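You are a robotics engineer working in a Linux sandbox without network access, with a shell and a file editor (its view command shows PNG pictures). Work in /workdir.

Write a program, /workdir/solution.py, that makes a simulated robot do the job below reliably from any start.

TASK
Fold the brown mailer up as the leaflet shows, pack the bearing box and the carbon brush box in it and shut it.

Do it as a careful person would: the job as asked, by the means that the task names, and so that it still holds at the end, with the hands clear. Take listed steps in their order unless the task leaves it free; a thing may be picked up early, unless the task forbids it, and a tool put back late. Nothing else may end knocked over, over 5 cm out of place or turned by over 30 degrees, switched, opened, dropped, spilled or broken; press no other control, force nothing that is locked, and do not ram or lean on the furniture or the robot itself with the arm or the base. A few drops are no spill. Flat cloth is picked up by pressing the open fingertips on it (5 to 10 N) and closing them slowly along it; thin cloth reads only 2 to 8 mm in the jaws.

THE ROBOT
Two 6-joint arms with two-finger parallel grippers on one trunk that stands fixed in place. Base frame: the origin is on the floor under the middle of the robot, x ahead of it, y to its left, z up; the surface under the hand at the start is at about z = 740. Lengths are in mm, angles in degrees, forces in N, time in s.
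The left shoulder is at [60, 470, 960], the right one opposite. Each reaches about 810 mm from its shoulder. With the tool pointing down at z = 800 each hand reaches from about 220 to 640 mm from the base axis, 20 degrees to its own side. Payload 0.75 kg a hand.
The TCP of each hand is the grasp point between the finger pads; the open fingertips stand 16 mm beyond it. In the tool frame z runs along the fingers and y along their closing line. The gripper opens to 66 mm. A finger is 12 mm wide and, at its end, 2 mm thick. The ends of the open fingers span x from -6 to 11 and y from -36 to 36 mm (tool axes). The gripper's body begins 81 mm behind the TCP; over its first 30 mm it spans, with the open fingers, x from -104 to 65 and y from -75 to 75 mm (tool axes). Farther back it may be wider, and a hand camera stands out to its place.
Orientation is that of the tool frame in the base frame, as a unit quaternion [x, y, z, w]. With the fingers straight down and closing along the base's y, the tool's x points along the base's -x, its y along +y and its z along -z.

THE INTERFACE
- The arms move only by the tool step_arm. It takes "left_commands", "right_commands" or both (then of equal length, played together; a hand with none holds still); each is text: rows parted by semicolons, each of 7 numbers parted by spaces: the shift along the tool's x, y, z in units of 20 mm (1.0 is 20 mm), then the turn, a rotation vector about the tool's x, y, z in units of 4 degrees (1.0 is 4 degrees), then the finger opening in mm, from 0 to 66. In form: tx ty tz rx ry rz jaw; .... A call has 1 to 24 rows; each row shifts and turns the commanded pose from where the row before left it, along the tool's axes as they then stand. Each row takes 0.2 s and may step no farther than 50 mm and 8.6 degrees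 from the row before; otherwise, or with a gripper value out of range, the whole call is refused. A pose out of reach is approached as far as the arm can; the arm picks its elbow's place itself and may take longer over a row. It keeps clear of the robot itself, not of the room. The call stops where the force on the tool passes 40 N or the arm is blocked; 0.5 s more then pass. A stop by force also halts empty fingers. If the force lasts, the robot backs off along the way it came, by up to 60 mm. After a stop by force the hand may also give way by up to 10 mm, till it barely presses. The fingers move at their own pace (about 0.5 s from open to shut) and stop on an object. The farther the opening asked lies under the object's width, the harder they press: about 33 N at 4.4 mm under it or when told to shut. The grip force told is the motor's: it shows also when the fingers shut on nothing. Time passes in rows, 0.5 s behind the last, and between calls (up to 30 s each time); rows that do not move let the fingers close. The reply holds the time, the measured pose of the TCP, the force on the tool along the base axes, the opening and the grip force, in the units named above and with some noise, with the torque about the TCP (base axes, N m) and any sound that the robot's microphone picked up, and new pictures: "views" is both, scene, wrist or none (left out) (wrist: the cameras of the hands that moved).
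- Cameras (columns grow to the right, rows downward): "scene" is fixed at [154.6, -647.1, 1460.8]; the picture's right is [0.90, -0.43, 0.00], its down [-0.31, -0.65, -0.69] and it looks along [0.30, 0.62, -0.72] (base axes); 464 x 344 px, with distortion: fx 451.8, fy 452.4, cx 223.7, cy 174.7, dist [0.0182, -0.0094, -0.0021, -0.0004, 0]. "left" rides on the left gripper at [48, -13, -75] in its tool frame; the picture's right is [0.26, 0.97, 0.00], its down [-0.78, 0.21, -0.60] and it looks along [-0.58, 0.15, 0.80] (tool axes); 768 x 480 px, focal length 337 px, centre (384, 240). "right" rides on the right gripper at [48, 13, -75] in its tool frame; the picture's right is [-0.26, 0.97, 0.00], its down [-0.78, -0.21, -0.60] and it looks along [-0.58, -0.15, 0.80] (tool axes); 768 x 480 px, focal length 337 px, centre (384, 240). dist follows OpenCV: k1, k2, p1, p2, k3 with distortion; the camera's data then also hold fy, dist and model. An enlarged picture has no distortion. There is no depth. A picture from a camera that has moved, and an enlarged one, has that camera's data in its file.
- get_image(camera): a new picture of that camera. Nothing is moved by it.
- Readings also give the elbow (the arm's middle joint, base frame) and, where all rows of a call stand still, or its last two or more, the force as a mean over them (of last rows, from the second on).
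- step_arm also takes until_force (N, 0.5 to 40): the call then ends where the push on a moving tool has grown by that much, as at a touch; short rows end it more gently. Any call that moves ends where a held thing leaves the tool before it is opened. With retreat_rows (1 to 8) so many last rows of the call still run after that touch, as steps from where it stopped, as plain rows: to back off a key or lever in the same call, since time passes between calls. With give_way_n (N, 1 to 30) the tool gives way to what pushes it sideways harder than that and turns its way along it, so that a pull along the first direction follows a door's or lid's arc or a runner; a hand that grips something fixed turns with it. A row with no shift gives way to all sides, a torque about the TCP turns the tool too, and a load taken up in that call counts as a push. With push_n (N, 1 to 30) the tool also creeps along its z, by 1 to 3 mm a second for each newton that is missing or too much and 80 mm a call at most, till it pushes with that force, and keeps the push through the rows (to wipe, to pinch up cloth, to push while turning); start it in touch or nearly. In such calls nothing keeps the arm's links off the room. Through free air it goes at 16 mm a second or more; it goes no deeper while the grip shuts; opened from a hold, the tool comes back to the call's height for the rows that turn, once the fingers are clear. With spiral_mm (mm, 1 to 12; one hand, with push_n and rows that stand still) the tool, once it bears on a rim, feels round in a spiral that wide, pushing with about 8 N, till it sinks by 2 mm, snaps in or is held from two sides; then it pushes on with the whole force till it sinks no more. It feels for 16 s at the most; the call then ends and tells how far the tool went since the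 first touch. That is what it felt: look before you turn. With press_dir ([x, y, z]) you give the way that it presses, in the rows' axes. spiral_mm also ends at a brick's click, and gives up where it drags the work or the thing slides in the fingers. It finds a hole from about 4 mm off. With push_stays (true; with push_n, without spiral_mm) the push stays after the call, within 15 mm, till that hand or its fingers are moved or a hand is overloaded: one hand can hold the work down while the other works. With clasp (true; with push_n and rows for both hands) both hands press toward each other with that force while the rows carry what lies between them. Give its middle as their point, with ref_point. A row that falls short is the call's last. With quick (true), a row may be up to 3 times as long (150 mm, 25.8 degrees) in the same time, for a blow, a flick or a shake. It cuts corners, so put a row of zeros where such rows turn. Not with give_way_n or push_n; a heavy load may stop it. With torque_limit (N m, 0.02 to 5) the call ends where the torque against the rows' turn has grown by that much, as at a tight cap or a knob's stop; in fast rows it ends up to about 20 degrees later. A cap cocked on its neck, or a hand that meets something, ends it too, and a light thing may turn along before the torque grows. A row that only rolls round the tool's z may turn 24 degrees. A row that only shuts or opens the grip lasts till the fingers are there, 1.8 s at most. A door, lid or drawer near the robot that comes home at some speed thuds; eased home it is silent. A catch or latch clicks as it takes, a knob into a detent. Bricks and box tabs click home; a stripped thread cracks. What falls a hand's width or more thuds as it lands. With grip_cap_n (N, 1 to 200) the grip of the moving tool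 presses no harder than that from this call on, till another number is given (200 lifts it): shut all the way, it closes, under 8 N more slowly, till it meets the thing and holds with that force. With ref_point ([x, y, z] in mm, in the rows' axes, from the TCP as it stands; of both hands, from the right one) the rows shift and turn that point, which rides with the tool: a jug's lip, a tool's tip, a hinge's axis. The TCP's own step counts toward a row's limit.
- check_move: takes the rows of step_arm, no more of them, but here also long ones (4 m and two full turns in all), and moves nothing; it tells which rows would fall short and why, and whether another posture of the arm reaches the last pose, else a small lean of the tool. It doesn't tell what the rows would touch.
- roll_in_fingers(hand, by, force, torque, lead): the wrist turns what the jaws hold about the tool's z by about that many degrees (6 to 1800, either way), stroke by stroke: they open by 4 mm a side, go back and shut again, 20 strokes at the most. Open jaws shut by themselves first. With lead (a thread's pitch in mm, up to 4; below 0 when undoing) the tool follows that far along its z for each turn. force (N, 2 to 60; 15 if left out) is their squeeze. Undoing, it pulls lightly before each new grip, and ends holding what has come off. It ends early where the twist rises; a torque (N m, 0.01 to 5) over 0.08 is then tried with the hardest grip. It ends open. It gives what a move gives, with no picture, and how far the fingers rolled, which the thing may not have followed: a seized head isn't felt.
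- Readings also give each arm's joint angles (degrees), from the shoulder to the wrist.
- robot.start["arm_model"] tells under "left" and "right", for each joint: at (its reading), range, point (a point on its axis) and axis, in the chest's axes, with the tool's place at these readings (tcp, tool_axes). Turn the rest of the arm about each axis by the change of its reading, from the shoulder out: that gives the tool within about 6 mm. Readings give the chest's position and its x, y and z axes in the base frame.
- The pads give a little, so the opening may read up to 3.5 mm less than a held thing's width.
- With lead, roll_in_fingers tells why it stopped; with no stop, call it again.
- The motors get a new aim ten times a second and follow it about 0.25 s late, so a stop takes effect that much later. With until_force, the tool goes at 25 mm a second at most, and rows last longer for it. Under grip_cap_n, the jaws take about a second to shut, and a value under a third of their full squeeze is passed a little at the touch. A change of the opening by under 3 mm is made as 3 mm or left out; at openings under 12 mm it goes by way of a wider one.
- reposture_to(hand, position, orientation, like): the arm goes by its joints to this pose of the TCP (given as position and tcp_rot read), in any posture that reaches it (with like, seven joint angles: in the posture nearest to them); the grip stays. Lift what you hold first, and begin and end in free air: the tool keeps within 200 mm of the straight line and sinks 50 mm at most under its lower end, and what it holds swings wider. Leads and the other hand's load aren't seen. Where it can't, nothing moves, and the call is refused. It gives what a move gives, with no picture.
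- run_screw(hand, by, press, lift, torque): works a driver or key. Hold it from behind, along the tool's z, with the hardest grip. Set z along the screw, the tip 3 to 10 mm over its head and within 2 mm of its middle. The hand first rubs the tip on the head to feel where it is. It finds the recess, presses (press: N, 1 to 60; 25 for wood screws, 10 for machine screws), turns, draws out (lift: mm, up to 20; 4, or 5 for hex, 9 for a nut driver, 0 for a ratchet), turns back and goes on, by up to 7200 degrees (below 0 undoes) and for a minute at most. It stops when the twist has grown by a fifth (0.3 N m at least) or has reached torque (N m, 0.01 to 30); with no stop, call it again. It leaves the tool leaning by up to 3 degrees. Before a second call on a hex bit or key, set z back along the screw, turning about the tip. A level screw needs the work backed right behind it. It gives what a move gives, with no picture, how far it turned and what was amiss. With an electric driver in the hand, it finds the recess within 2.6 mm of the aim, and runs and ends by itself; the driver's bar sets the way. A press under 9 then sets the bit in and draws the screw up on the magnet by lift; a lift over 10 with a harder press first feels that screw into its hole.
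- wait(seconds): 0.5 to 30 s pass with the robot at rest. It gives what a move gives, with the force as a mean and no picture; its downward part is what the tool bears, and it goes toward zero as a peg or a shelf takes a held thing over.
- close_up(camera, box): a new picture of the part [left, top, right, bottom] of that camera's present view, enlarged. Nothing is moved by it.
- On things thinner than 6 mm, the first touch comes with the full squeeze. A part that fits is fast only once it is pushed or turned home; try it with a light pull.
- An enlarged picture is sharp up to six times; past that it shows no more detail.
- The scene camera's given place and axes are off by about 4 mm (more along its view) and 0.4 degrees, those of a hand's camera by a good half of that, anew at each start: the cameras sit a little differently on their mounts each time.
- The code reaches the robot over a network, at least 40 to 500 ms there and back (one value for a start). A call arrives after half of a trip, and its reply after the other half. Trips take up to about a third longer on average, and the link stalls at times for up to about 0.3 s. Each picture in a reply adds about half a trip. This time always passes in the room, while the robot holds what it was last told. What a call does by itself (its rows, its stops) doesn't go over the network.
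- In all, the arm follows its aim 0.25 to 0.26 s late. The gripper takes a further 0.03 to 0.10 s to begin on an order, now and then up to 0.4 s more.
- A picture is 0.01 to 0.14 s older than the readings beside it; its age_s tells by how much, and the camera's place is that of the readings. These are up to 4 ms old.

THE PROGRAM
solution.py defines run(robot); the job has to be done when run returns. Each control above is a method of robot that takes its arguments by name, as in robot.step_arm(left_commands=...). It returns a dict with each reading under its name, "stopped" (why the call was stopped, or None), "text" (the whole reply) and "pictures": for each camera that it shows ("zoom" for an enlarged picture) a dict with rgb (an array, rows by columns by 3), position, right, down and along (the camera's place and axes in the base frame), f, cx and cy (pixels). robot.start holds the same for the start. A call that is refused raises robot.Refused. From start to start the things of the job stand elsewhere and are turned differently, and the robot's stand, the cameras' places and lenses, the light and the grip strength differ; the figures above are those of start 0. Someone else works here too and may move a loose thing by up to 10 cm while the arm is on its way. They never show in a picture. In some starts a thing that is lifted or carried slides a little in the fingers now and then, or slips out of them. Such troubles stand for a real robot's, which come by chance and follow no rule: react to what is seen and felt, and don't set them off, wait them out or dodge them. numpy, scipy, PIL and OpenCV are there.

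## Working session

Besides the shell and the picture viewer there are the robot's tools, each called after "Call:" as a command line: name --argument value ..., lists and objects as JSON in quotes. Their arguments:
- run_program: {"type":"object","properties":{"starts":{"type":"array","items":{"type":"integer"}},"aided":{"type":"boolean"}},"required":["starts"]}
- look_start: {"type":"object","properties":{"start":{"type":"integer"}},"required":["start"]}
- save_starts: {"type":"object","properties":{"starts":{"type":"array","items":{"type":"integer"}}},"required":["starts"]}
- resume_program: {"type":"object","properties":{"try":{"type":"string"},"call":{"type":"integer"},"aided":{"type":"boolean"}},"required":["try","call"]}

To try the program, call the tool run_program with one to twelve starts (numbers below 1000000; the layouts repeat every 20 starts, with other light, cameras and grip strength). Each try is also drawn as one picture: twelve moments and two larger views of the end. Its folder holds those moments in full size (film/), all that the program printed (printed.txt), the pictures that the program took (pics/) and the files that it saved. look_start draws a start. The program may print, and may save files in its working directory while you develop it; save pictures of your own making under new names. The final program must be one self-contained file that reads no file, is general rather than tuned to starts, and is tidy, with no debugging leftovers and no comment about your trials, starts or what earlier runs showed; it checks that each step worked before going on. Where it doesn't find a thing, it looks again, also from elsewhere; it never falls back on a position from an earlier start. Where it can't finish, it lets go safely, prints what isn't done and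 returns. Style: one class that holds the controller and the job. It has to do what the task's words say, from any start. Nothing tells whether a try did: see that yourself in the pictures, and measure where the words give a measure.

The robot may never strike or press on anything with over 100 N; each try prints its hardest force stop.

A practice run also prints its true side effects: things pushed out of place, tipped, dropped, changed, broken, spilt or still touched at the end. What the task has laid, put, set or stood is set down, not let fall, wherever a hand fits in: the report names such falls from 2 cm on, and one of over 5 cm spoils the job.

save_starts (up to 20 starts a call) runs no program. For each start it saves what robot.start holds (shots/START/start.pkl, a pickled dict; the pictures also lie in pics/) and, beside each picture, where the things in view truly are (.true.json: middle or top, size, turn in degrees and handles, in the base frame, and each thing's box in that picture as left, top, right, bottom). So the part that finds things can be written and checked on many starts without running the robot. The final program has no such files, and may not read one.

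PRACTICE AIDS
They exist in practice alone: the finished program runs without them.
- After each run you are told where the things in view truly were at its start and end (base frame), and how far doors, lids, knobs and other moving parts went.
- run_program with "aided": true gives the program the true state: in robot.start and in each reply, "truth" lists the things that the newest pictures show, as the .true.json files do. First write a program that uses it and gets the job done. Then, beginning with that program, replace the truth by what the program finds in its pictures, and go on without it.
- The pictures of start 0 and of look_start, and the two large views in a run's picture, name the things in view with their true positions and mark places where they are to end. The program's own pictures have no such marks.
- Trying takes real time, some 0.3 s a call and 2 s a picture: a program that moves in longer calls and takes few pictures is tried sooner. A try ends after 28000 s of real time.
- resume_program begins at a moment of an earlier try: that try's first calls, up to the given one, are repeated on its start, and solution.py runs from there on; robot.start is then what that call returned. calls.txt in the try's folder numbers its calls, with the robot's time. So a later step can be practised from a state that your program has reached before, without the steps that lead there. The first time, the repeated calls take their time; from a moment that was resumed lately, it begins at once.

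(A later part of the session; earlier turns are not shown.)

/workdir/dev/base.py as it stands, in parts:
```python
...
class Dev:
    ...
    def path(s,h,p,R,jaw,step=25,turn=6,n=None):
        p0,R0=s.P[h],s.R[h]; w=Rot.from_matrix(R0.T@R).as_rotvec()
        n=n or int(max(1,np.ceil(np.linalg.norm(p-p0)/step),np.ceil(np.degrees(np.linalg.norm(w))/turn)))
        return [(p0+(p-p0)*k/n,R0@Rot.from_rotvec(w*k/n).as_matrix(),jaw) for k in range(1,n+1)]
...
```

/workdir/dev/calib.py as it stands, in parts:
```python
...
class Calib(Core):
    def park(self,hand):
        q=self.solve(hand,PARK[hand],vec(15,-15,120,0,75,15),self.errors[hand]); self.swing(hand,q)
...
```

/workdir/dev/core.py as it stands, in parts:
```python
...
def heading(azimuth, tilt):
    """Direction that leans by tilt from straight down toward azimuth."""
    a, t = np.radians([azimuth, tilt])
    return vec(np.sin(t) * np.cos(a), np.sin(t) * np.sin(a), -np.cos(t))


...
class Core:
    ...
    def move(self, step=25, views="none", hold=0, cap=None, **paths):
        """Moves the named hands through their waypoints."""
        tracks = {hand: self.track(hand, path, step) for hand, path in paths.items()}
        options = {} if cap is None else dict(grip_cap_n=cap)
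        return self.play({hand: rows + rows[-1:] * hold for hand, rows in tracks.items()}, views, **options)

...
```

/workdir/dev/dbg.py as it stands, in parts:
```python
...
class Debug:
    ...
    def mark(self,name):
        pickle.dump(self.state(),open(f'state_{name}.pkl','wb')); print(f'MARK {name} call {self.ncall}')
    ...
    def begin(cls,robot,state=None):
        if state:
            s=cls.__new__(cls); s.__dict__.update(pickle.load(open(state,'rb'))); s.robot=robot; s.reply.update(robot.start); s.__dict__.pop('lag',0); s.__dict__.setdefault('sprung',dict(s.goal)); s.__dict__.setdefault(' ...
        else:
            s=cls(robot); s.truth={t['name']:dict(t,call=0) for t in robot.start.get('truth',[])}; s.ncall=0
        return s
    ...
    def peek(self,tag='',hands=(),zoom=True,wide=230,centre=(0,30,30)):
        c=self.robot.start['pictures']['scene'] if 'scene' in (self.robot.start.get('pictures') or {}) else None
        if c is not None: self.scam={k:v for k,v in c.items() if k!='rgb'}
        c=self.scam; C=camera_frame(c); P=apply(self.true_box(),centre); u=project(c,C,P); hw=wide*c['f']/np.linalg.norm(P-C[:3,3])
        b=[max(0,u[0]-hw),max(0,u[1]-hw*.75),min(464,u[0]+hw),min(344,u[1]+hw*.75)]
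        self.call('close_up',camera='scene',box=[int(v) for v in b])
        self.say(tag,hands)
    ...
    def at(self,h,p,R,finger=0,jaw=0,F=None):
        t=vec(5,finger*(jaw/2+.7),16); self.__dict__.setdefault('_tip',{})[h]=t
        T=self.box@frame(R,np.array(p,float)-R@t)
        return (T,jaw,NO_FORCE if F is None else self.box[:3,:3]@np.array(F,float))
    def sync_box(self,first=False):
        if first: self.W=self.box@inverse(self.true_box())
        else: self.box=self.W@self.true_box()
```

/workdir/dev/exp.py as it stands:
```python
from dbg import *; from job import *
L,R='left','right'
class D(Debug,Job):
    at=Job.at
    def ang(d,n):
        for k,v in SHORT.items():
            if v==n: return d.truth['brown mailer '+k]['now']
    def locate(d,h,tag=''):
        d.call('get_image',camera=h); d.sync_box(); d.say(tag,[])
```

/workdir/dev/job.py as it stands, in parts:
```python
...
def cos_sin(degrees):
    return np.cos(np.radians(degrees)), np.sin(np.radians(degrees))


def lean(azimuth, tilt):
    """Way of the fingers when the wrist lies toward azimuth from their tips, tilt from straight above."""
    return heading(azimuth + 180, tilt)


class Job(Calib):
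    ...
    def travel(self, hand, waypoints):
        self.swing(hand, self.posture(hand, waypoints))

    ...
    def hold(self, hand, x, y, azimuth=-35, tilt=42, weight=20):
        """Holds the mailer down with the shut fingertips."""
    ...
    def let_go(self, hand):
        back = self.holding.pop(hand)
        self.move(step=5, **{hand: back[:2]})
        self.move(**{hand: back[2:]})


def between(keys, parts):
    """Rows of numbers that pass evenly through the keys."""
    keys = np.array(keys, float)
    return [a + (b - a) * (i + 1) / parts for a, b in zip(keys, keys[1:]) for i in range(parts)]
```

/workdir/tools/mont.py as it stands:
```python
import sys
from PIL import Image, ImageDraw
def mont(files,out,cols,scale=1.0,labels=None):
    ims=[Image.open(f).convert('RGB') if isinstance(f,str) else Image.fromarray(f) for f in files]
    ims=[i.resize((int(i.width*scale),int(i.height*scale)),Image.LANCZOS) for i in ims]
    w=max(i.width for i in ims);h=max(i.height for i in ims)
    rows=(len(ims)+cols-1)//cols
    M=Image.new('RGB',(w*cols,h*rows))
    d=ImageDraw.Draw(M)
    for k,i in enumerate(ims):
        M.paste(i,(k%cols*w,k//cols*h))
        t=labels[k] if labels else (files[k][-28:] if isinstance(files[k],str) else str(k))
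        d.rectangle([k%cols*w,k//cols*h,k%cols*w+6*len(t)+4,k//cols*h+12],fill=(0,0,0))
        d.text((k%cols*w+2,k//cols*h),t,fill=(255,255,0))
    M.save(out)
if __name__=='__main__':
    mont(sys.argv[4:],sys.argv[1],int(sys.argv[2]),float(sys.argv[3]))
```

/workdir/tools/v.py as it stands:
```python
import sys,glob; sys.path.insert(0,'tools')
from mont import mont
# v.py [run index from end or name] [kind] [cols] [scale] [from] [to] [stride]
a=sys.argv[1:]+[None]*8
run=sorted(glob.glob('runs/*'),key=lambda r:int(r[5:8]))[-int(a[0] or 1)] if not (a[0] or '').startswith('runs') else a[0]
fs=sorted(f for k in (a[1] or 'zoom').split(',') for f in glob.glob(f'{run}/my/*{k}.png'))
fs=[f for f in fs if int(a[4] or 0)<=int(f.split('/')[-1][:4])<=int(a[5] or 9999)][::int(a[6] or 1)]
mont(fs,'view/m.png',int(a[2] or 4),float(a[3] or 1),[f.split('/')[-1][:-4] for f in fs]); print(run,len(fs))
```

Call:
resume_program --try "runs/027_start17" --call 150 --aided true

```text
start 17: the program crashed; ended at 250 s after 23 calls; force stops 0; side effects: mailer right side is still touched; mailer left dust is still touched; picture: runs/028_start17/film.png
truly, at the start (base frame, mm): brown mailer middle [345.0, 23.0, 741.0], turned -87.0 degrees; bearing box middle [443.0, 352.0, 749.0], turned 171.0 degrees; brown mailer inside top [349.0, 24.0, 743.0], turned -87.0 degrees; carbon brush box middle [431.0, -275.0, 748.0], turned 22.0 degrees; brown mailer right outer wall middle [352.0, -97.0, 741.0], turned to -0.0 degrees (shut 90.0, open 0.0); brown mailer right wall top middle [354.0, -128.0, 741.0], turned to 0.0 degrees (shut 90.0, open 0.0); brown mailer right inner wall middle [356.0, -159.0, 741.0], turned to 0.0 degrees (shut 90.0, open 0.0);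 brown mailer right front ear middle [269.0, -96.0, 741.0], turned to -0.0 degrees (shut 90.0, open 0.0); brown mailer right back ear middle [434.0, -86.0, 741.0], turned to 0.0 degrees (shut 90.0, open 0.0); brown mailer front wall middle [262.0, 19.0, 741.0], turned to 0.0 degrees (shut 90.0, open 0.0); brown mailer back wall middle [429.0, 28.0, 741.0], turned to -0.0 degrees (shut 90.0, open 0.0); brown mailer left inner wall middle [335.0, 205.0, 741.0], turned to 0.0 degrees (shut 90.0, open 0.0); brown mailer right lid wing middle [518.0, -69.0, 741.0], turned to 0.0 degrees (shut 90.0, open 0.0); brown mailer left wall top middle [337.0, 175.0, 741.0], turned to 0.0 degrees (shut 90.0, open 0.0); brown mailer left back ear middle [421.0, 143.0, 741.0], turned to 0.0 degrees (shut 90.0, open 0.0); brown mailer left outer wall middle [338.0, 144.0, 741.0], turned to -0.0 degrees (shut 90.0, open 0.0)
truly, at the end (base frame, mm): brown mailer middle [337.0, 22.0, 746.0], turned -84.0 degrees; bearing box middle [443.0, 352.0, 749.0], turned 171.0 degrees; carbon brush box middle [431.0, -275.0, 748.0], turned 22.0 degrees; brown mailer right outer wall middle [349.0, -98.0, 742.0], turned to 2.3 degrees (shut 90.0, open 0.0); brown mailer right wall top middle [352.0, -129.0, 742.0], turned to 1.3 degrees (shut 90.0, open 0.0); brown mailer left back ear middle [394.0, 141.0, 774.0], turned to 1.1 degrees (shut 90.0, open 0.0); brown mailer right inner wall middle [355.0, -159.0, 748.0], turned to 12.4 degrees (shut 90.0, open 0.0); brown mailer left lid wing middle [416.0, 118.0, 857.0], turned to 56.0 degrees (shut 90.0, open 0.0); brown mailer right front ear middle [266.0, -100.0, 742.0], turned to 2.1 degrees (shut 90.0, open 0.0); brown mailer right back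 ear middle [417.0, -87.0, 764.0], turned to -1.1 degrees (shut 90.0, open 0.0); brown mailer back wall middle [406.0, 27.0, 771.0], turned to 63.5 degrees (shut 90.0, open 0.0); brown mailer lid middle [440.0, 27.0, 845.0], turned to 3.0 degrees (shut 90.0, open 0.0); brown mailer left outer wall middle [325.0, 142.0, 751.0], turned to 0.0 degrees (shut 90.0, open 0.0); brown mailer left wall top middle [322.0, 173.0, 752.0], turned to 0.2 degrees (shut 90.0, open 0.0); brown mailer left inner wall middle [320.0, 202.0, 760.0], turned to 13.6 degrees (shut 90.0, open 0.0); brown mailer front wall middle [254.0, 14.0, 746.0], turned to 0.9 degrees (shut 90.0, open 0.0)
truly, parts that move: brown mailer right outer wall turns from 90 (shut) to 0 (open) degrees: -0 at the start, -0.2 to 6.4 on the way, 2.3 at the end; brown mailer right wall top turns from 90 (shut) to 0 (open) degrees: 0 at the start, 0 to 13.5 on the way, 1.3 at the end; brown mailer right inner wall turns from 90 (shut) to 0 (open) degrees: 0 at the start, -0.1 to 34.9 on the way, 12.4 at the end; brown mailer right front ear turns from 90 (shut) to 0 (open) degrees: -0 at the start, -0 to 6.6 on the way, 2.1 at the end; brown mailer right back ear turns from 90 (shut) to 0 (open) degrees: 0 at the start, -2.6 to 3.6 on the way, -1.1 at the end; brown mailer front wall turns from 90 (shut) to 0 (open) degrees: 0 at the start, 0 to 0.9 on the way, 0.9 at the end; brown mailer back wall turns from 90 (shut) to 0 (open) degrees: -0 at the start, -0 to 68.7 on the way, 63.5 at the end; brown mailer left inner wall turns from 90 (shut) to 0 (open) degrees: 0 at the start, 0 to 36.4 on the way, 13.6 at the end
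156 held B14 L-1 ri12 box[342, 26, 741]-86  r:(124.7,-14.2,6.0) F(-6,6,17)
160 in B14 L-1 ri12 box[342, 25, 742]-86  l:(-121.1,173.6,9.4) F(-4,-5,2)
162 20 B21 lw3 rfe2 ri12 ro2 box[342, 25, 745]-86 tilt2  l:(-117.6,165.4,36.9) F(-2,-4,1) r:(125.5,-14.5,6.0) F(-4,3,18)
164 35 B25 lw11 L3 rbe4 rfe5 ri12 ro6 rt1 box[342, 24, 751]-86 tilt6  l:(-102.8,139.6,52.5) F(-5,-3,0) r:(125.7,-14.6,6.0) F(-4,3,20)
166 50 B36 li14 lw24 L3 rbe1 rfe4 ri12 ro5 rt2 box[343, 24, 753]-86 tilt6  l:(-82.9,113.2,58.0) F(-4,-2,-1) r:(125.9,-14.6,6.4) F(2,-3,24)
168 70 B49 li14 lw18 L2 rfe5 ri12 ro5 rt4 box[343, 23, 759]-86 tilt9  l:(-67.3,96.8,62.8) F(-8,8,-2) r:(126.3,-14.6,7.3) F(2,-1,28)
170 95 B55 li14 lw30 L-2 rbe-2 rfe7 ri12 ro6 rt3 box[343, 22, 758]-87 tilt9  l:(-67.4,93.9,65.0) F(-15,14,2) r:(126.8,-14.9,7.3) F(2,-2,23)
172 125 B69 li14 lw51 L-2 rbe-3 rfe3 ri12 ro3 rt2 box[343, 21, 747]-87 tilt3  l:(-71.2,85.6,49.0) F(-18,12,4) r:(128.5,-16.0,6.0) F(2,-2,26)
Traceback (most recent call last):
  File "solution.py", line 12, in run
    d.move(left=[p(*k) for k in between([a,b],4)],step=8); d.peek(str(b[0]),[L,R])
    ~~~~~~^^^^^^^^^^^^^^^^^^^^^^^^^^^^^^^^^^^^^^^^^^^^^^^
  File "/workdir/dev/core.py", line 309, in move
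    return self.play({hand: rows + rows[-1:] * hold for hand, rows in tracks.items()}, views, **options)
           ~~~~~~~~~^^^^^^^^^^^^^^^^^^^^^^^^^^^^^^^^^^^^^^^^^^^^^^^^^^^^^^^^^^^^^^^^^^^^^^^^^^^^^^^^^^^^
  File "/workdir/dev/core.py", line 302, in play
    raise Failed("the move was stopped: " + str(reply["stopped"]))
core.Failed: the move was stopped: stopped in row 4 (left hand): the arm was blocked (hand on something outside); the commanded pose is now the measured one
```

```bash
cd /workdir && python tools/v.py 1 zoom 4 0.75
```

```text
runs/028_start17 8
```

View /workdir/view/m.png

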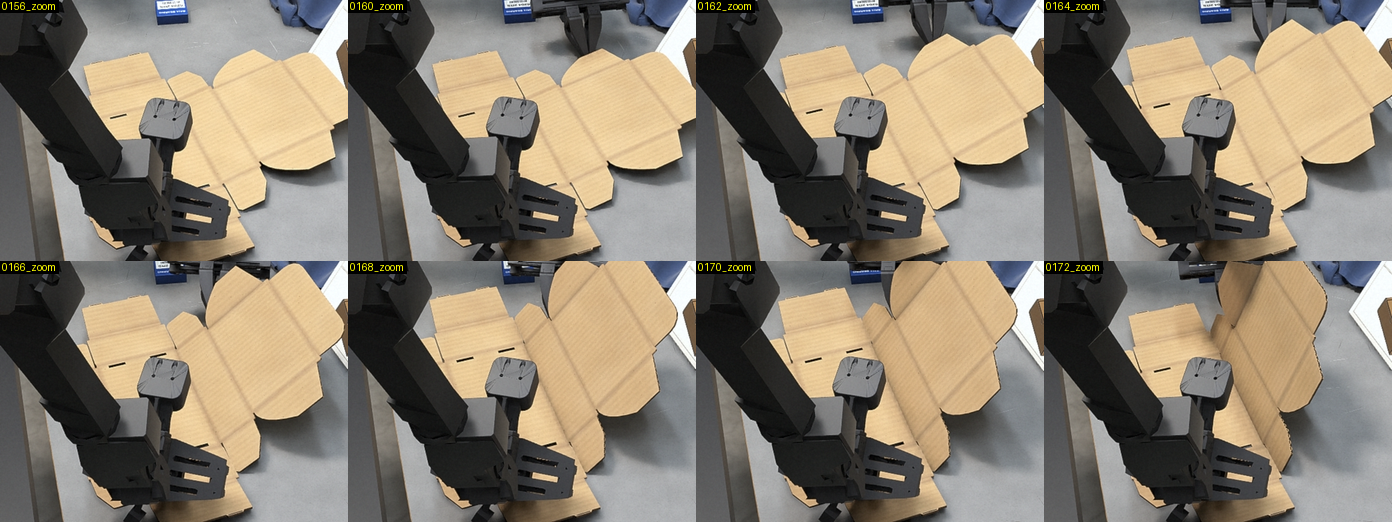

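```bash
cd /workdir && cat > solution.py <<'E'
import sys; sys.path.insert(0,'/workdir/dev')
from exp import *
def run(robot):
    d=D.begin(robot,'/workdir/runs/027_start17/state_pre.pkl')
    d.hold(R,0,-12,tilt=45,weight=22); d.peek('held',[R])
    def p(th,r,X,az,tilt,off=3.5):
        c,s=cos_sin(th); return d.at(L,vec(X,56.5+r*c+off*s,1.5+r*s-off*c),lean(az,tilt),heading(az,90))
    K=[(5.5,115,119,10,50),(20,115,116,18,62),(35,112,100,28,76),(55,105,70,30,80),(75,80,45,30,76),(90,55,30,30,66),(100,48,25,30,60)]
    ap=[d.at(L,vec(190,171,100),lean(10,50),heading(10,90)),p(5.5,115,165,10,50),p(*K[0])]
    d.travel(L,ap+[p(*k) for k in K]); d.move(left=ap[:2]); d.move(left=ap[2:],step=10)
    for a,b in zip(K,K[1:]):
        d.move(left=[p(*k) for k in between([a,b],4)],step=8); d.peek(str(b[0]),[L])
    d.move(left=[p(*k) for k in between([K[-1],(75,55,25,30,70),(45,70,30,30,76)],4)],step=12); d.peek('rest',[L])
    for th in (60,75,90,100):
        d.move(left=[p(th,50,25,30,66)],step=8); d.peek(th,[L])
    d.move(left=[p(*k) for k in between([K[-1],(75,55,25,30,70),(45,70,30,30,76)],4)],step=12); d.peek('rest',[L])
    d.let_go(R); d.peek('free'); d.sync_box(); d.mark('half')
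E
```

```text
(no output)
```

Call:
resume_program --try "runs/027_start17" --call 150 --aided true

```text
start 17: the program ran to its end; ended at 265 s after 36 calls; force stops 0; side effects: mailer left dust is still touched; picture: runs/029_start17/film.png
truly, at the start (base frame, mm): brown mailer middle [345.0, 23.0, 741.0], turned -87.0 degrees; bearing box middle [443.0, 352.0, 749.0], turned 171.0 degrees; brown mailer inside top [349.0, 24.0, 743.0], turned -87.0 degrees; carbon brush box middle [431.0, -275.0, 748.0], turned 22.0 degrees; brown mailer right outer wall middle [352.0, -97.0, 741.0], turned to -0.0 degrees (shut 90.0, open 0.0); brown mailer right wall top middle [354.0, -128.0, 741.0], turned to 0.0 degrees (shut 90.0, open 0.0); brown mailer right inner wall middle [356.0, -159.0, 741.0], turned to 0.0 degrees (shut 90.0, open 0.0); brown mailer right front ear middle [269.0, -96.0, 741.0], turned to -0.0 degrees (shut 90.0, open 0.0); brown mailer right back ear middle [434.0, -86.0, 741.0], turned to 0.0 degrees (shut 90.0, open 0.0); brown mailer front wall middle [262.0, 19.0, 741.0], turned to 0.0 degrees (shut 90.0, open 0.0); brown mailer back wall middle [429.0, 28.0, 741.0], turned to -0.0 degrees (shut 90.0, open 0.0); brown mailer left inner wall middle [335.0, 205.0, 741.0], turned to 0.0 degrees (shut 90.0, open 0.0); brown mailer right lid wing middle [518.0, -69.0, 741.0], turned to 0.0 degrees (shut 90.0, open 0.0); brown mailer left wall top middle [337.0, 175.0, 741.0], turned to 0.0 degrees (shut 90.0, open 0.0); brown mailer left back ear middle [421.0, 143.0, 741.0], turned to 0.0 degrees (shut 90.0, open 0.0); brown mailer left outer wall middle [338.0, 144.0, 741.0], turned to -0.0 degrees (shut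 90.0, open 0.0)
truly, at the end (base frame, mm): brown mailer middle [336.0, 20.0, 741.0], turned -85.0 degrees; bearing box middle [443.0, 352.0, 749.0], turned 171.0 degrees; brown mailer inside top [340.0, 20.0, 743.0], turned -85.0 degrees; carbon brush box middle [431.0, -275.0, 748.0], turned 22.0 degrees; brown mailer lid middle [458.0, 31.0, 830.0], turned to 1.5 degrees (shut 90.0, open 0.0); brown mailer left lid wing middle [448.0, 132.0, 832.0], turned to 4.9 degrees (shut 90.0, open 0.0); brown mailer back wall middle [409.0, 26.0, 763.0], turned to 52.6 degrees (shut 90.0, open 0.0); brown mailer left back ear middle [398.0, 140.0, 762.0], turned to 0.2 degrees (shut 90.0, open 0.0); brown mailer tuck flap middle [504.0, 35.0, 893.0], turned to 0.0 degrees (shut 90.0, open 0.0); brown mailer front wall middle [252.0, 13.0, 742.0], turned to 0.2 degrees (shut 90.0, open 0.0); brown mailer right front ear middle [263.0, -102.0, 742.0], turned to 0.0 degrees (shut 90.0, open 0.0); brown mailer right outer wall middle [346.0, -101.0, 742.0], turned to 0.1 degrees (shut 90.0, open 0.0); brown mailer right lid wing middle [467.0, -71.0, 831.0], turned to -0.0 degrees (shut 90.0, open 0.0); brown mailer left outer wall middle [325.0, 140.0, 742.0], turned to 0.0 degrees (shut 90.0, open 0.0); brown mailer right back ear middle [418.0, -88.0, 762.0], turned to -0.0 degrees (shut 90.0, open 0.0); brown mailer right wall top middle [349.0, -131.0, 742.0], turned to 0.2 degrees (shut 90.0, open 0.0)
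truly, parts that move: brown mailer right outer wall turns from 90 (shut) to 0 (open) degrees: -0 at the start, -0 to 0.1 on the way, 0.1 at the end; brown mailer right wall top turns from 90 (shut) to 0 (open) degrees: 0 at the start, 0 to 0.2 on the way, 0.2 at the end; brown mailer right inner wall turns from 90 (shut) to 0 (open) degrees: 0 at the start, 0 to 12.4 on the way, 12.4 at the end; brown mailer right front ear turns from 90 (shut) to 0 (open) degrees: -0 at the start, -0 to -0 on the way, 0 at the end; brown mailer right back ear turns from 90 (shut) to 0 (open) degrees: 0 at the start, 0 to 0 on the way, -0 at the end; brown mailer front wall turns from 90 (shut) to 0 (open) degrees: 0 at the start, 0 to 0.2 on the way, 0.2 at the end; brown mailer back wall turns from 90 (shut) to 0 (open) degrees: -0 at the start, -0 to 95.2 on the way, 52.6 at the end; brown mailer left inner wall turns from 90 (shut) to 0 (open) degrees: 0 at the start, 0 to 13.6 on the way, 13.6 at the end
156 held B14 li14 L-1 ri12 box[342, 26, 741]-85  r:(2.2,-11.7,6.1) F(-11,7,19)
161 20 B23 lw5 box[342, 24, 741]-86  l:(-118.4,164.9,34.9) F(-3,-7,-0)
163 35 B32 lw16 L3 box[343, 23, 741]-87  l:(-104.9,152.6,61.0) F(-5,-5,1)
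165 55 B51 lw13 L8 box[343, 23, 741]-87  l:(-76.0,123.7,83.7) F(-2,8,-4)
167 75 B74 lw6 L7 box[343, 22, 741]-87  l:(-46.0,84.3,79.5) F(2,7,-3)
169 90 B85 lw6 L5 box[343, 22, 741]-87  l:(-34.1,67.4,60.1) F(-3,6,0)
171 100 B90 lw13 L5 box[343, 22, 741]-88  l:(-36.3,64.9,51.0) F(-9,6,-1)
173 rest B58 lw5 L2 box[343, 22, 741]-88  l:(-30.3,109.7,48.3) F(-2,-6,2)
175 60 B72 lw9 L2 box[343, 22, 741]-88  l:(-30.8,90.1,40.9) F(-2,7,-5)
177 75 B80 lw8 L2 box[343, 22, 741]-88  l:(-30.7,76.7,42.9) F(-2,6,-6)
179 90 B89 lw7 L2 box[343, 22, 741]-88  l:(-30.9,63.6,44.3) F(-0,7,-7)
181 100 B95 lw5 box[343, 22, 741]-88  l:(-31.5,57.4,44.7) F(-0,8,-2)
183 rest B58 lw5 L2 box[343, 21, 741]-88  l:(-30.5,109.0,48.3) F(-2,-4,2)
186 free B53 lw5 L2 box[336, 20, 741]-85 
MARK half call 186
```

```bash
cd /workdir && cat > solution.py <<'E'
import sys; sys.path.insert(0,'/workdir/dev')
from exp import *
def run(robot):
    d=D.begin(robot,'/workdir/runs/029_start17/state_half.pkl')
    def p(th,r,X,az,tilt,fy=0,fz=0,off=3.5):
        c,s=cos_sin(th); T,j,_=d.at(L,vec(X,56.5+r*c+off*s,1.5+r*s-off*c),lean(az,tilt),heading(az,90)); return T,j,d.box[:3,:3]@vec(0,-fy,-fz)
    d.move(left=[p(40,70,55,30,76)])
    d.hold(R,0,-30,azimuth=-30,tilt=48,weight=24); d.peek('held',[R])
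    K=[(40,70,55,30,76,0,0),(75,58,55,30,68,3,0),(100,50,55,25,55,5,2),(122,47,50,15,42,4,7)]
    for a,b in zip(K,K[1:]):
        d.move(left=[p(*k) for k in between([a,b],4)],step=8); d.peek(str(b[0]),[L])
    back=d.holding.pop(R); d.move(right=[back[0]],step=3); d.peek('unloaded',[L]); d.move(right=[back[1],d.at(R,vec(170,-60,45),lean(-30,48),heading(-30,90))]); d.peek('out',[L])
    K=[K[-1],(140,47,45,10,35,2,8),(152,47,45,0,30,1,8),(163,47,45,0,30,0,8)]
    for a,b in zip(K,K[1:]):
        d.move(left=[p(*k) for k in between([a,b],4)],step=8); d.peek(str(b[0]),[L])
    d.move(left=[p(*k) for k in between([K[-1],(140,47,45,10,35,0,4),(110,50,55,25,52,0,0),(70,55,60,30,66,0,0)],4)],step=12); d.peek('rest',[L])
    d.move(left=[p(65,65,200,25,55)]); d.park(L); d.park(R); d.peek('end'); d.sync_box(); d.mark('back')
E
```

```text
(no output)
```

Call:
resume_program --try "runs/029_start17" --call 186 --aided true

```text
start 17: the program ran to its end; ended at 308 s after 30 calls; force stops 0; side effects: mailer left front ear is still touched; picture: runs/030_start17/film.png
truly, at the start (base frame, mm): brown mailer middle [345.0, 23.0, 741.0], turned -87.0 degrees; bearing box middle [443.0, 352.0, 749.0], turned 171.0 degrees; brown mailer inside top [349.0, 24.0, 743.0], turned -87.0 degrees; carbon brush box middle [431.0, -275.0, 748.0], turned 22.0 degrees; brown mailer right outer wall middle [352.0, -97.0, 741.0], turned to -0.0 degrees (shut 90.0, open 0.0); brown mailer right wall top middle [354.0, -128.0, 741.0], turned to 0.0 degrees (shut 90.0, open 0.0); brown mailer right inner wall middle [356.0, -159.0, 741.0], turned to 0.0 degrees (shut 90.0, open 0.0); brown mailer right front ear middle [269.0, -96.0, 741.0], turned to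 -0.0 degrees (shut 90.0, open 0.0); brown mailer right back ear middle [434.0, -86.0, 741.0], turned to 0.0 degrees (shut 90.0, open 0.0); brown mailer front wall middle [262.0, 19.0, 741.0], turned to 0.0 degrees (shut 90.0, open 0.0); brown mailer back wall middle [429.0, 28.0, 741.0], turned to -0.0 degrees (shut 90.0, open 0.0); brown mailer left inner wall middle [335.0, 205.0, 741.0], turned to 0.0 degrees (shut 90.0, open 0.0); brown mailer right lid wing middle [518.0, -69.0, 741.0], turned to 0.0 degrees (shut 90.0, open 0.0); brown mailer left wall top middle [337.0, 175.0, 741.0], turned to 0.0 degrees (shut 90.0, open 0.0); brown mailer left back ear middle [421.0, 143.0, 741.0], turned to 0.0 degrees (shut 90.0, open 0.0); brown mailer left outer wall middle [338.0, 144.0, 741.0], turned to -0.0 degrees (shut 90.0, open 0.0)
truly, at the end (base frame, mm): brown mailer middle [242.0, -63.0, 741.0], turned -56.0 degrees; bearing box middle [443.0, 352.0, 749.0], turned 171.0 degrees; brown mailer inside top [245.0, -61.0, 743.0], turned -56.0 degrees; carbon brush box middle [431.0, -275.0, 748.0], turned 22.0 degrees; black plug middle [310.0, -368.0, 770.0], turned -90.0 degrees; green plug middle [348.0, -368.0, 770.0], turned -90.0 degrees; brown plug middle [386.0, -368.0, 770.0], turned -90.0 degrees; blue plug middle [424.0, -368.0, 770.0], turned -90.0 degrees; brown mailer right inner wall middle [344.0, -214.0, 748.0], turned to 12.4 degrees (shut 90.0, open 0.0); folded work shorts middle [412.0, 587.0, 764.0], turned -89.0 degrees; brown mailer right front ear middle [238.0, -205.0, 742.0], turned to 0.2 degrees (shut 90.0, open 0.0); brown mailer right wall top middle [327.0, -189.0, 742.0], turned to 0.2 degrees (shut 90.0, open 0.0); folded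 work shorts middle [403.0, 582.0, 748.0], turned -91.0 degrees; brown mailer right outer wall middle [310.0, -164.0, 742.0], turned to 0.1 degrees (shut 90.0, open 0.0); brown mailer right back ear middle [366.0, -118.0, 763.0], turned to -0.0 degrees (shut 90.0, open 0.0); brown mailer tuck flap middle [378.0, 28.0, 897.0], turned to 0.2 degrees (shut 90.0, open 0.0)
truly, parts that move: brown mailer right outer wall turns from 90 (shut) to 0 (open) degrees: -0 at the start, -0 to 0.6 on the way, 0.1 at the end; brown mailer right wall top turns from 90 (shut) to 0 (open) degrees: 0 at the start, 0 to 0.2 on the way, 0.2 at the end; brown mailer right inner wall turns from 90 (shut) to 0 (open) degrees: 0 at the start, 0 to 12.4 on the way, 12.4 at the end; brown mailer right front ear turns from 90 (shut) to 0 (open) degrees: -0 at the start, -0 to 0.2 on the way, 0.2 at the end; brown mailer right back ear turns from 90 (shut) to 0 (open) degrees: 0 at the start, 0 to 0 on the way, -0 at the end; brown mailer front wall turns from 90 (shut) to 0 (open) degrees: 0 at the start, 0 to 0.4 on the way, 0.4 at the end; brown mailer back wall turns from 90 (shut) to 0 (open) degrees: -0 at the start, -0 to 110.4 on the way, 54.6 at the end; brown mailer left inner wall turns from 90 (shut) to 0 (open) degrees: 0 at the start, 0 to 13.6 on the way, 13.6 at the end
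SHORT right hand out of reach, approached as far as the arm can: row 4 (row 4: the arm would meet the robot's body; short by 6.0 mm and 1.0 degrees)
SHORT right hand out of reach, approached as far as the arm can: row 1 (row 1: the arm would meet the robot's body; short by 7.0 mm and 1.0 degrees)
SHORT right hand out of reach, approached as far as the arm can: row 1 (row 1: the arm would meet the robot's body; short by 5.0 mm and 1.0 degrees)
194 held B50 lfe1 lw5 L1 box[332, 20, 741]-83  r:(1.0,-32.6,6.3) F(-2,2,19)
196 75 B77 lfe1 lw5 L2 box[332, 20, 741]-83  l:(-53.9,70.9,54.6) F(2,5,-3)
198 100 B100 lfe1 li14 lw5 L1 box[332, 20, 741]-83  l:(-54.7,45.9,48.4) F(2,6,-0)
200 122 B110 li14 lw12 L-1 box[327, 9, 741]-81  l:(-58.6,32.5,33.5) F(-7,6,1)
202 unloaded B73 li14 lw4 L3 box[271, -25, 742]-59  l:(-52.8,23.0,33.9) F(2,1,-2)
204 out B69 lw4 L2 ri12 box[260, -35, 742]-56  l:(-52.8,22.7,34.1) F(1,2,-1)
206 140 B68 lw4 L2 ri12 box[245, -52, 742]-53  l:(-50.0,15.1,21.9) F(0,1,-2)
208 152 B68 lw4 L2 ri12 box[242, -63, 742]-56  l:(-51.6,10.2,13.7) F(2,2,-2)
210 163 B68 lw4 L2 ri12 box[242, -63, 742]-56  l:(-50.4,8.8,10.1) F(1,1,2)
212 rest B55 lw4 L1 ri12 box[242, -63, 741]-56  l:(-60.6,78.1,51.9) F(-2,-3,1)
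216 end ri12 box[242, -63, 741]-56 
MARK back call 216
```

```bash
cd /workdir && cat > solution.py <<'E'
import sys; sys.path.insert(0,'/workdir/dev')
from exp import *
def run(robot):
    d=D.begin(robot,'/workdir/runs/029_start17/state_half.pkl')
    def p(th,r,X,az,tilt,fy=0,fz=0,off=3.5):
        c,s=cos_sin(th); T,j,_=d.at(L,vec(X,56.5+r*c+off*s,1.5+r*s-off*c),lean(az,tilt),heading(az,90)); return T,j,d.box[:3,:3]@vec(0,-fy,-fz)
    d.move(left=[p(40,75,55,30,76)]); d.peek(); d.sync_box()
    d.hold(R,115,-12,azimuth=-8,tilt=49,weight=28); d.peek('held',[R])
    K=[(40,75,55,30,76,0,0),(75,75,50,30,70,2,0),(100,72,40,30,60,4,1),(122,66,30,22,48,4,3),(140,52,30,10,38,4,6),(152,48,35,0,30,2,7),(163,47,35,0,30,1,7)]
    for a,b in zip(K,K[1:]):
        d.move(left=[p(*k) for k in between([a,b],4)],step=8); d.peek(str(b[0]),[L])
    d.move(left=[p(*k) for k in between([K[-1],(140,50,45,10,35,0,4),(110,55,55,25,52,0,0),(70,60,60,30,66,0,0)],4)],step=12); d.peek('rest',[L])
    d.move(left=[p(65,65,200,25,55)]); d.park(L); d.let_go(R); d.park(R); d.peek('end'); d.sync_box(); d.mark('back')
E
```

```text
(no output)
```

Call:
resume_program --try "runs/029_start17" --call 186 --aided true

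```text
start 17: the program ran to its end; ended at 307 s after 27 calls; force stops 0; side effects: none; picture: runs/031_start17/film.png
truly, at the start (base frame, mm): brown mailer middle [345.0, 23.0, 741.0], turned -87.0 degrees; bearing box middle [443.0, 352.0, 749.0], turned 171.0 degrees; brown mailer inside top [349.0, 24.0, 743.0], turned -87.0 degrees; carbon brush box middle [431.0, -275.0, 748.0], turned 22.0 degrees; brown mailer right outer wall middle [352.0, -97.0, 741.0], turned to -0.0 degrees (shut 90.0, open 0.0); brown mailer right wall top middle [354.0, -128.0, 741.0], turned to 0.0 degrees (shut 90.0, open 0.0); brown mailer right inner wall middle [356.0, -159.0, 741.0], turned to 0.0 degrees (shut 90.0, open 0.0); brown mailer right front ear middle [269.0, -96.0, 741.0], turned to -0.0 degrees (shut 90.0, open 0.0); brown mailer right back ear middle [434.0, -86.0, 741.0], turned to 0.0 degrees (shut 90.0, open 0.0); brown mailer front wall middle [262.0, 19.0, 741.0], turned to 0.0 degrees (shut 90.0, open 0.0); brown mailer back wall middle [429.0, 28.0, 741.0], turned to -0.0 degrees (shut 90.0, open 0.0); brown mailer left inner wall middle [335.0, 205.0, 741.0], turned to 0.0 degrees (shut 90.0, open 0.0); brown mailer right lid wing middle [518.0, -69.0, 741.0], turned to 0.0 degrees (shut 90.0, open 0.0); brown mailer left wall top middle [337.0, 175.0, 741.0], turned to 0.0 degrees (shut 90.0, open 0.0); brown mailer left back ear middle [421.0, 143.0, 741.0], turned to 0.0 degrees (shut 90.0, open 0.0); brown mailer left outer wall middle [338.0, 144.0, 741.0], turned to -0.0 degrees (shut 90.0, open 0.0)
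truly, at the end (base frame, mm): brown mailer middle [332.0, 20.0, 742.0], turned -82.0 degrees; bearing box middle [443.0, 352.0, 749.0], turned 171.0 degrees; brown mailer inside top [336.0, 20.0, 743.0], turned -82.0 degrees; carbon brush box middle [431.0, -275.0, 748.0], turned 22.0 degrees; black plug middle [310.0, -368.0, 770.0], turned -90.0 degrees; green plug middle [348.0, -368.0, 770.0], turned -90.0 degrees; brown plug middle [386.0, -368.0, 770.0], turned -90.0 degrees; blue plug middle [424.0, -368.0, 770.0], turned -90.0 degrees; folded work shorts middle [412.0, 587.0, 764.0], turned -89.0 degrees; brown mailer left lid wing middle [386.0, 130.0, 852.0], turned to 4.7 degrees (shut 90.0, open 0.0); folded work shorts middle [403.0, 582.0, 748.0], turned -91.0 degrees; brown mailer right inner wall middle [356.0, -160.0, 748.0], turned to 12.4 degrees (shut 90.0, open 0.0); brown mailer left back ear middle [380.0, 142.0, 767.0], turned to -8.9 degrees (shut 90.0, open 0.0); brown mailer right wall top middle [352.0, -131.0, 742.0], turned to 0.7 degrees (shut 90.0, open 0.0); brown mailer right lid wing middle [415.0, -72.0, 852.0], turned to -0.0 degrees (shut 90.0, open 0.0); brown mailer right front ear middle [265.0, -105.0, 742.0], turned to 1.4 degrees (shut 90.0, open 0.0)
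truly, parts that move: brown mailer right outer wall turns from 90 (shut) to 0 (open) degrees: -0 at the start, -0.1 to 2.3 on the way, -0 at the end; brown mailer right wall top turns from 90 (shut) to 0 (open) degrees: 0 at the start, 0 to 0.7 on the way, 0.7 at the end; brown mailer right inner wall turns from 90 (shut) to 0 (open) degrees: 0 at the start, 0 to 12.4 on the way, 12.4 at the end; brown mailer right front ear turns from 90 (shut) to 0 (open) degrees: -0 at the start, -0 to 2.2 on the way, 1.4 at the end; brown mailer right back ear turns from 90 (shut) to 0 (open) degrees: 0 at the start, -21.4 to 0 on the way, -8.9 at the end; brown mailer front wall turns from 90 (shut) to 0 (open) degrees: 0 at the start, 0 to 0.2 on the way, 0.2 at the end; brown mailer back wall turns from 90 (shut) to 0 (open) degrees: -0 at the start, -0 to 146.8 on the way, 82.3 at the end; brown mailer left inner wall turns from 90 (shut) to 0 (open) degrees: 0 at the start, 0 to 13.6 on the way, 13.6 at the end
188  B50 lw5 L1 box[333, 20, 741]-83 
193 held B50 lw5 L1 ri12 box[332, 20, 742]-83  r:(115.6,-14.0,6.3) F(-2,3,27)
195 75 B77 lw5 L2 rfe2 ri12 ro2 box[332, 20, 745]-83 tilt2  l:(-49.3,77.1,71.7) F(2,6,-3)
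197 100 B102 lw5 L2 rfe1 ri12 ro1 box[332, 20, 743]-82 tilt1  l:(-40.1,42.6,70.5) F(1,5,-2)
199 122 B126 lw5 L2 rfe1 ri12 box[332, 20, 741]-82  l:(-30.3,18.8,56.1) F(2,4,0)
201 140 B139 lbe-4 lw5 L2 rbe-5 rfe1 ri12 box[332, 20, 741]-82  l:(-29.5,14.9,41.3) F(-3,3,9)
203 152 B143 lbe-12 lw5 L2 rbe-12 rfe1 ri12 box[332, 20, 741]-82  l:(-29.1,13.3,37.9) F(-3,-1,14)
205 163 B147 lbe-21 lw5 L2 rbe-21 rfe1 ri12 rt1 box[332, 20, 741]-82  l:(-29.3,11.3,35.0) F(-10,-6,25)
207 rest B82 lbe-9 lw5 L1 rbe-9 rfe1 ri12 rt1 box[332, 20, 742]-82  l:(-59.7,80.5,56.4) F(-2,-3,2)
213 end lbe-9 li14 lw5 ri12 rt1 box[332, 20, 742]-82 
MARK back call 213
```

```bash
cd /workdir; ls; wc -l dev/*.py tools/*.py solution.py
```

```text
dev
pics
runs
shots
solution.py
start0
tools
view
   84 dev/base.py
   38 dev/calib.py
  321 dev/core.py
   61 dev/dbg.py
    9 dev/exp.py
   65 dev/flat.py
  110 dev/job.py
   14 tools/a1.py
   21 tools/a2.py
   27 tools/cal1.py
   35 tools/cal2.py
   29 tools/cal3.py
   11 tools/env.py
   16 tools/force.py
   33 tools/grip.py
   32 tools/kp.py
   24 tools/lag.py
   24 tools/lag2.py
   16 tools/log.py
   17 tools/mont.py
   28 tools/rect.py
    8 tools/v.py
   13 solution.py
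 1036 total
```

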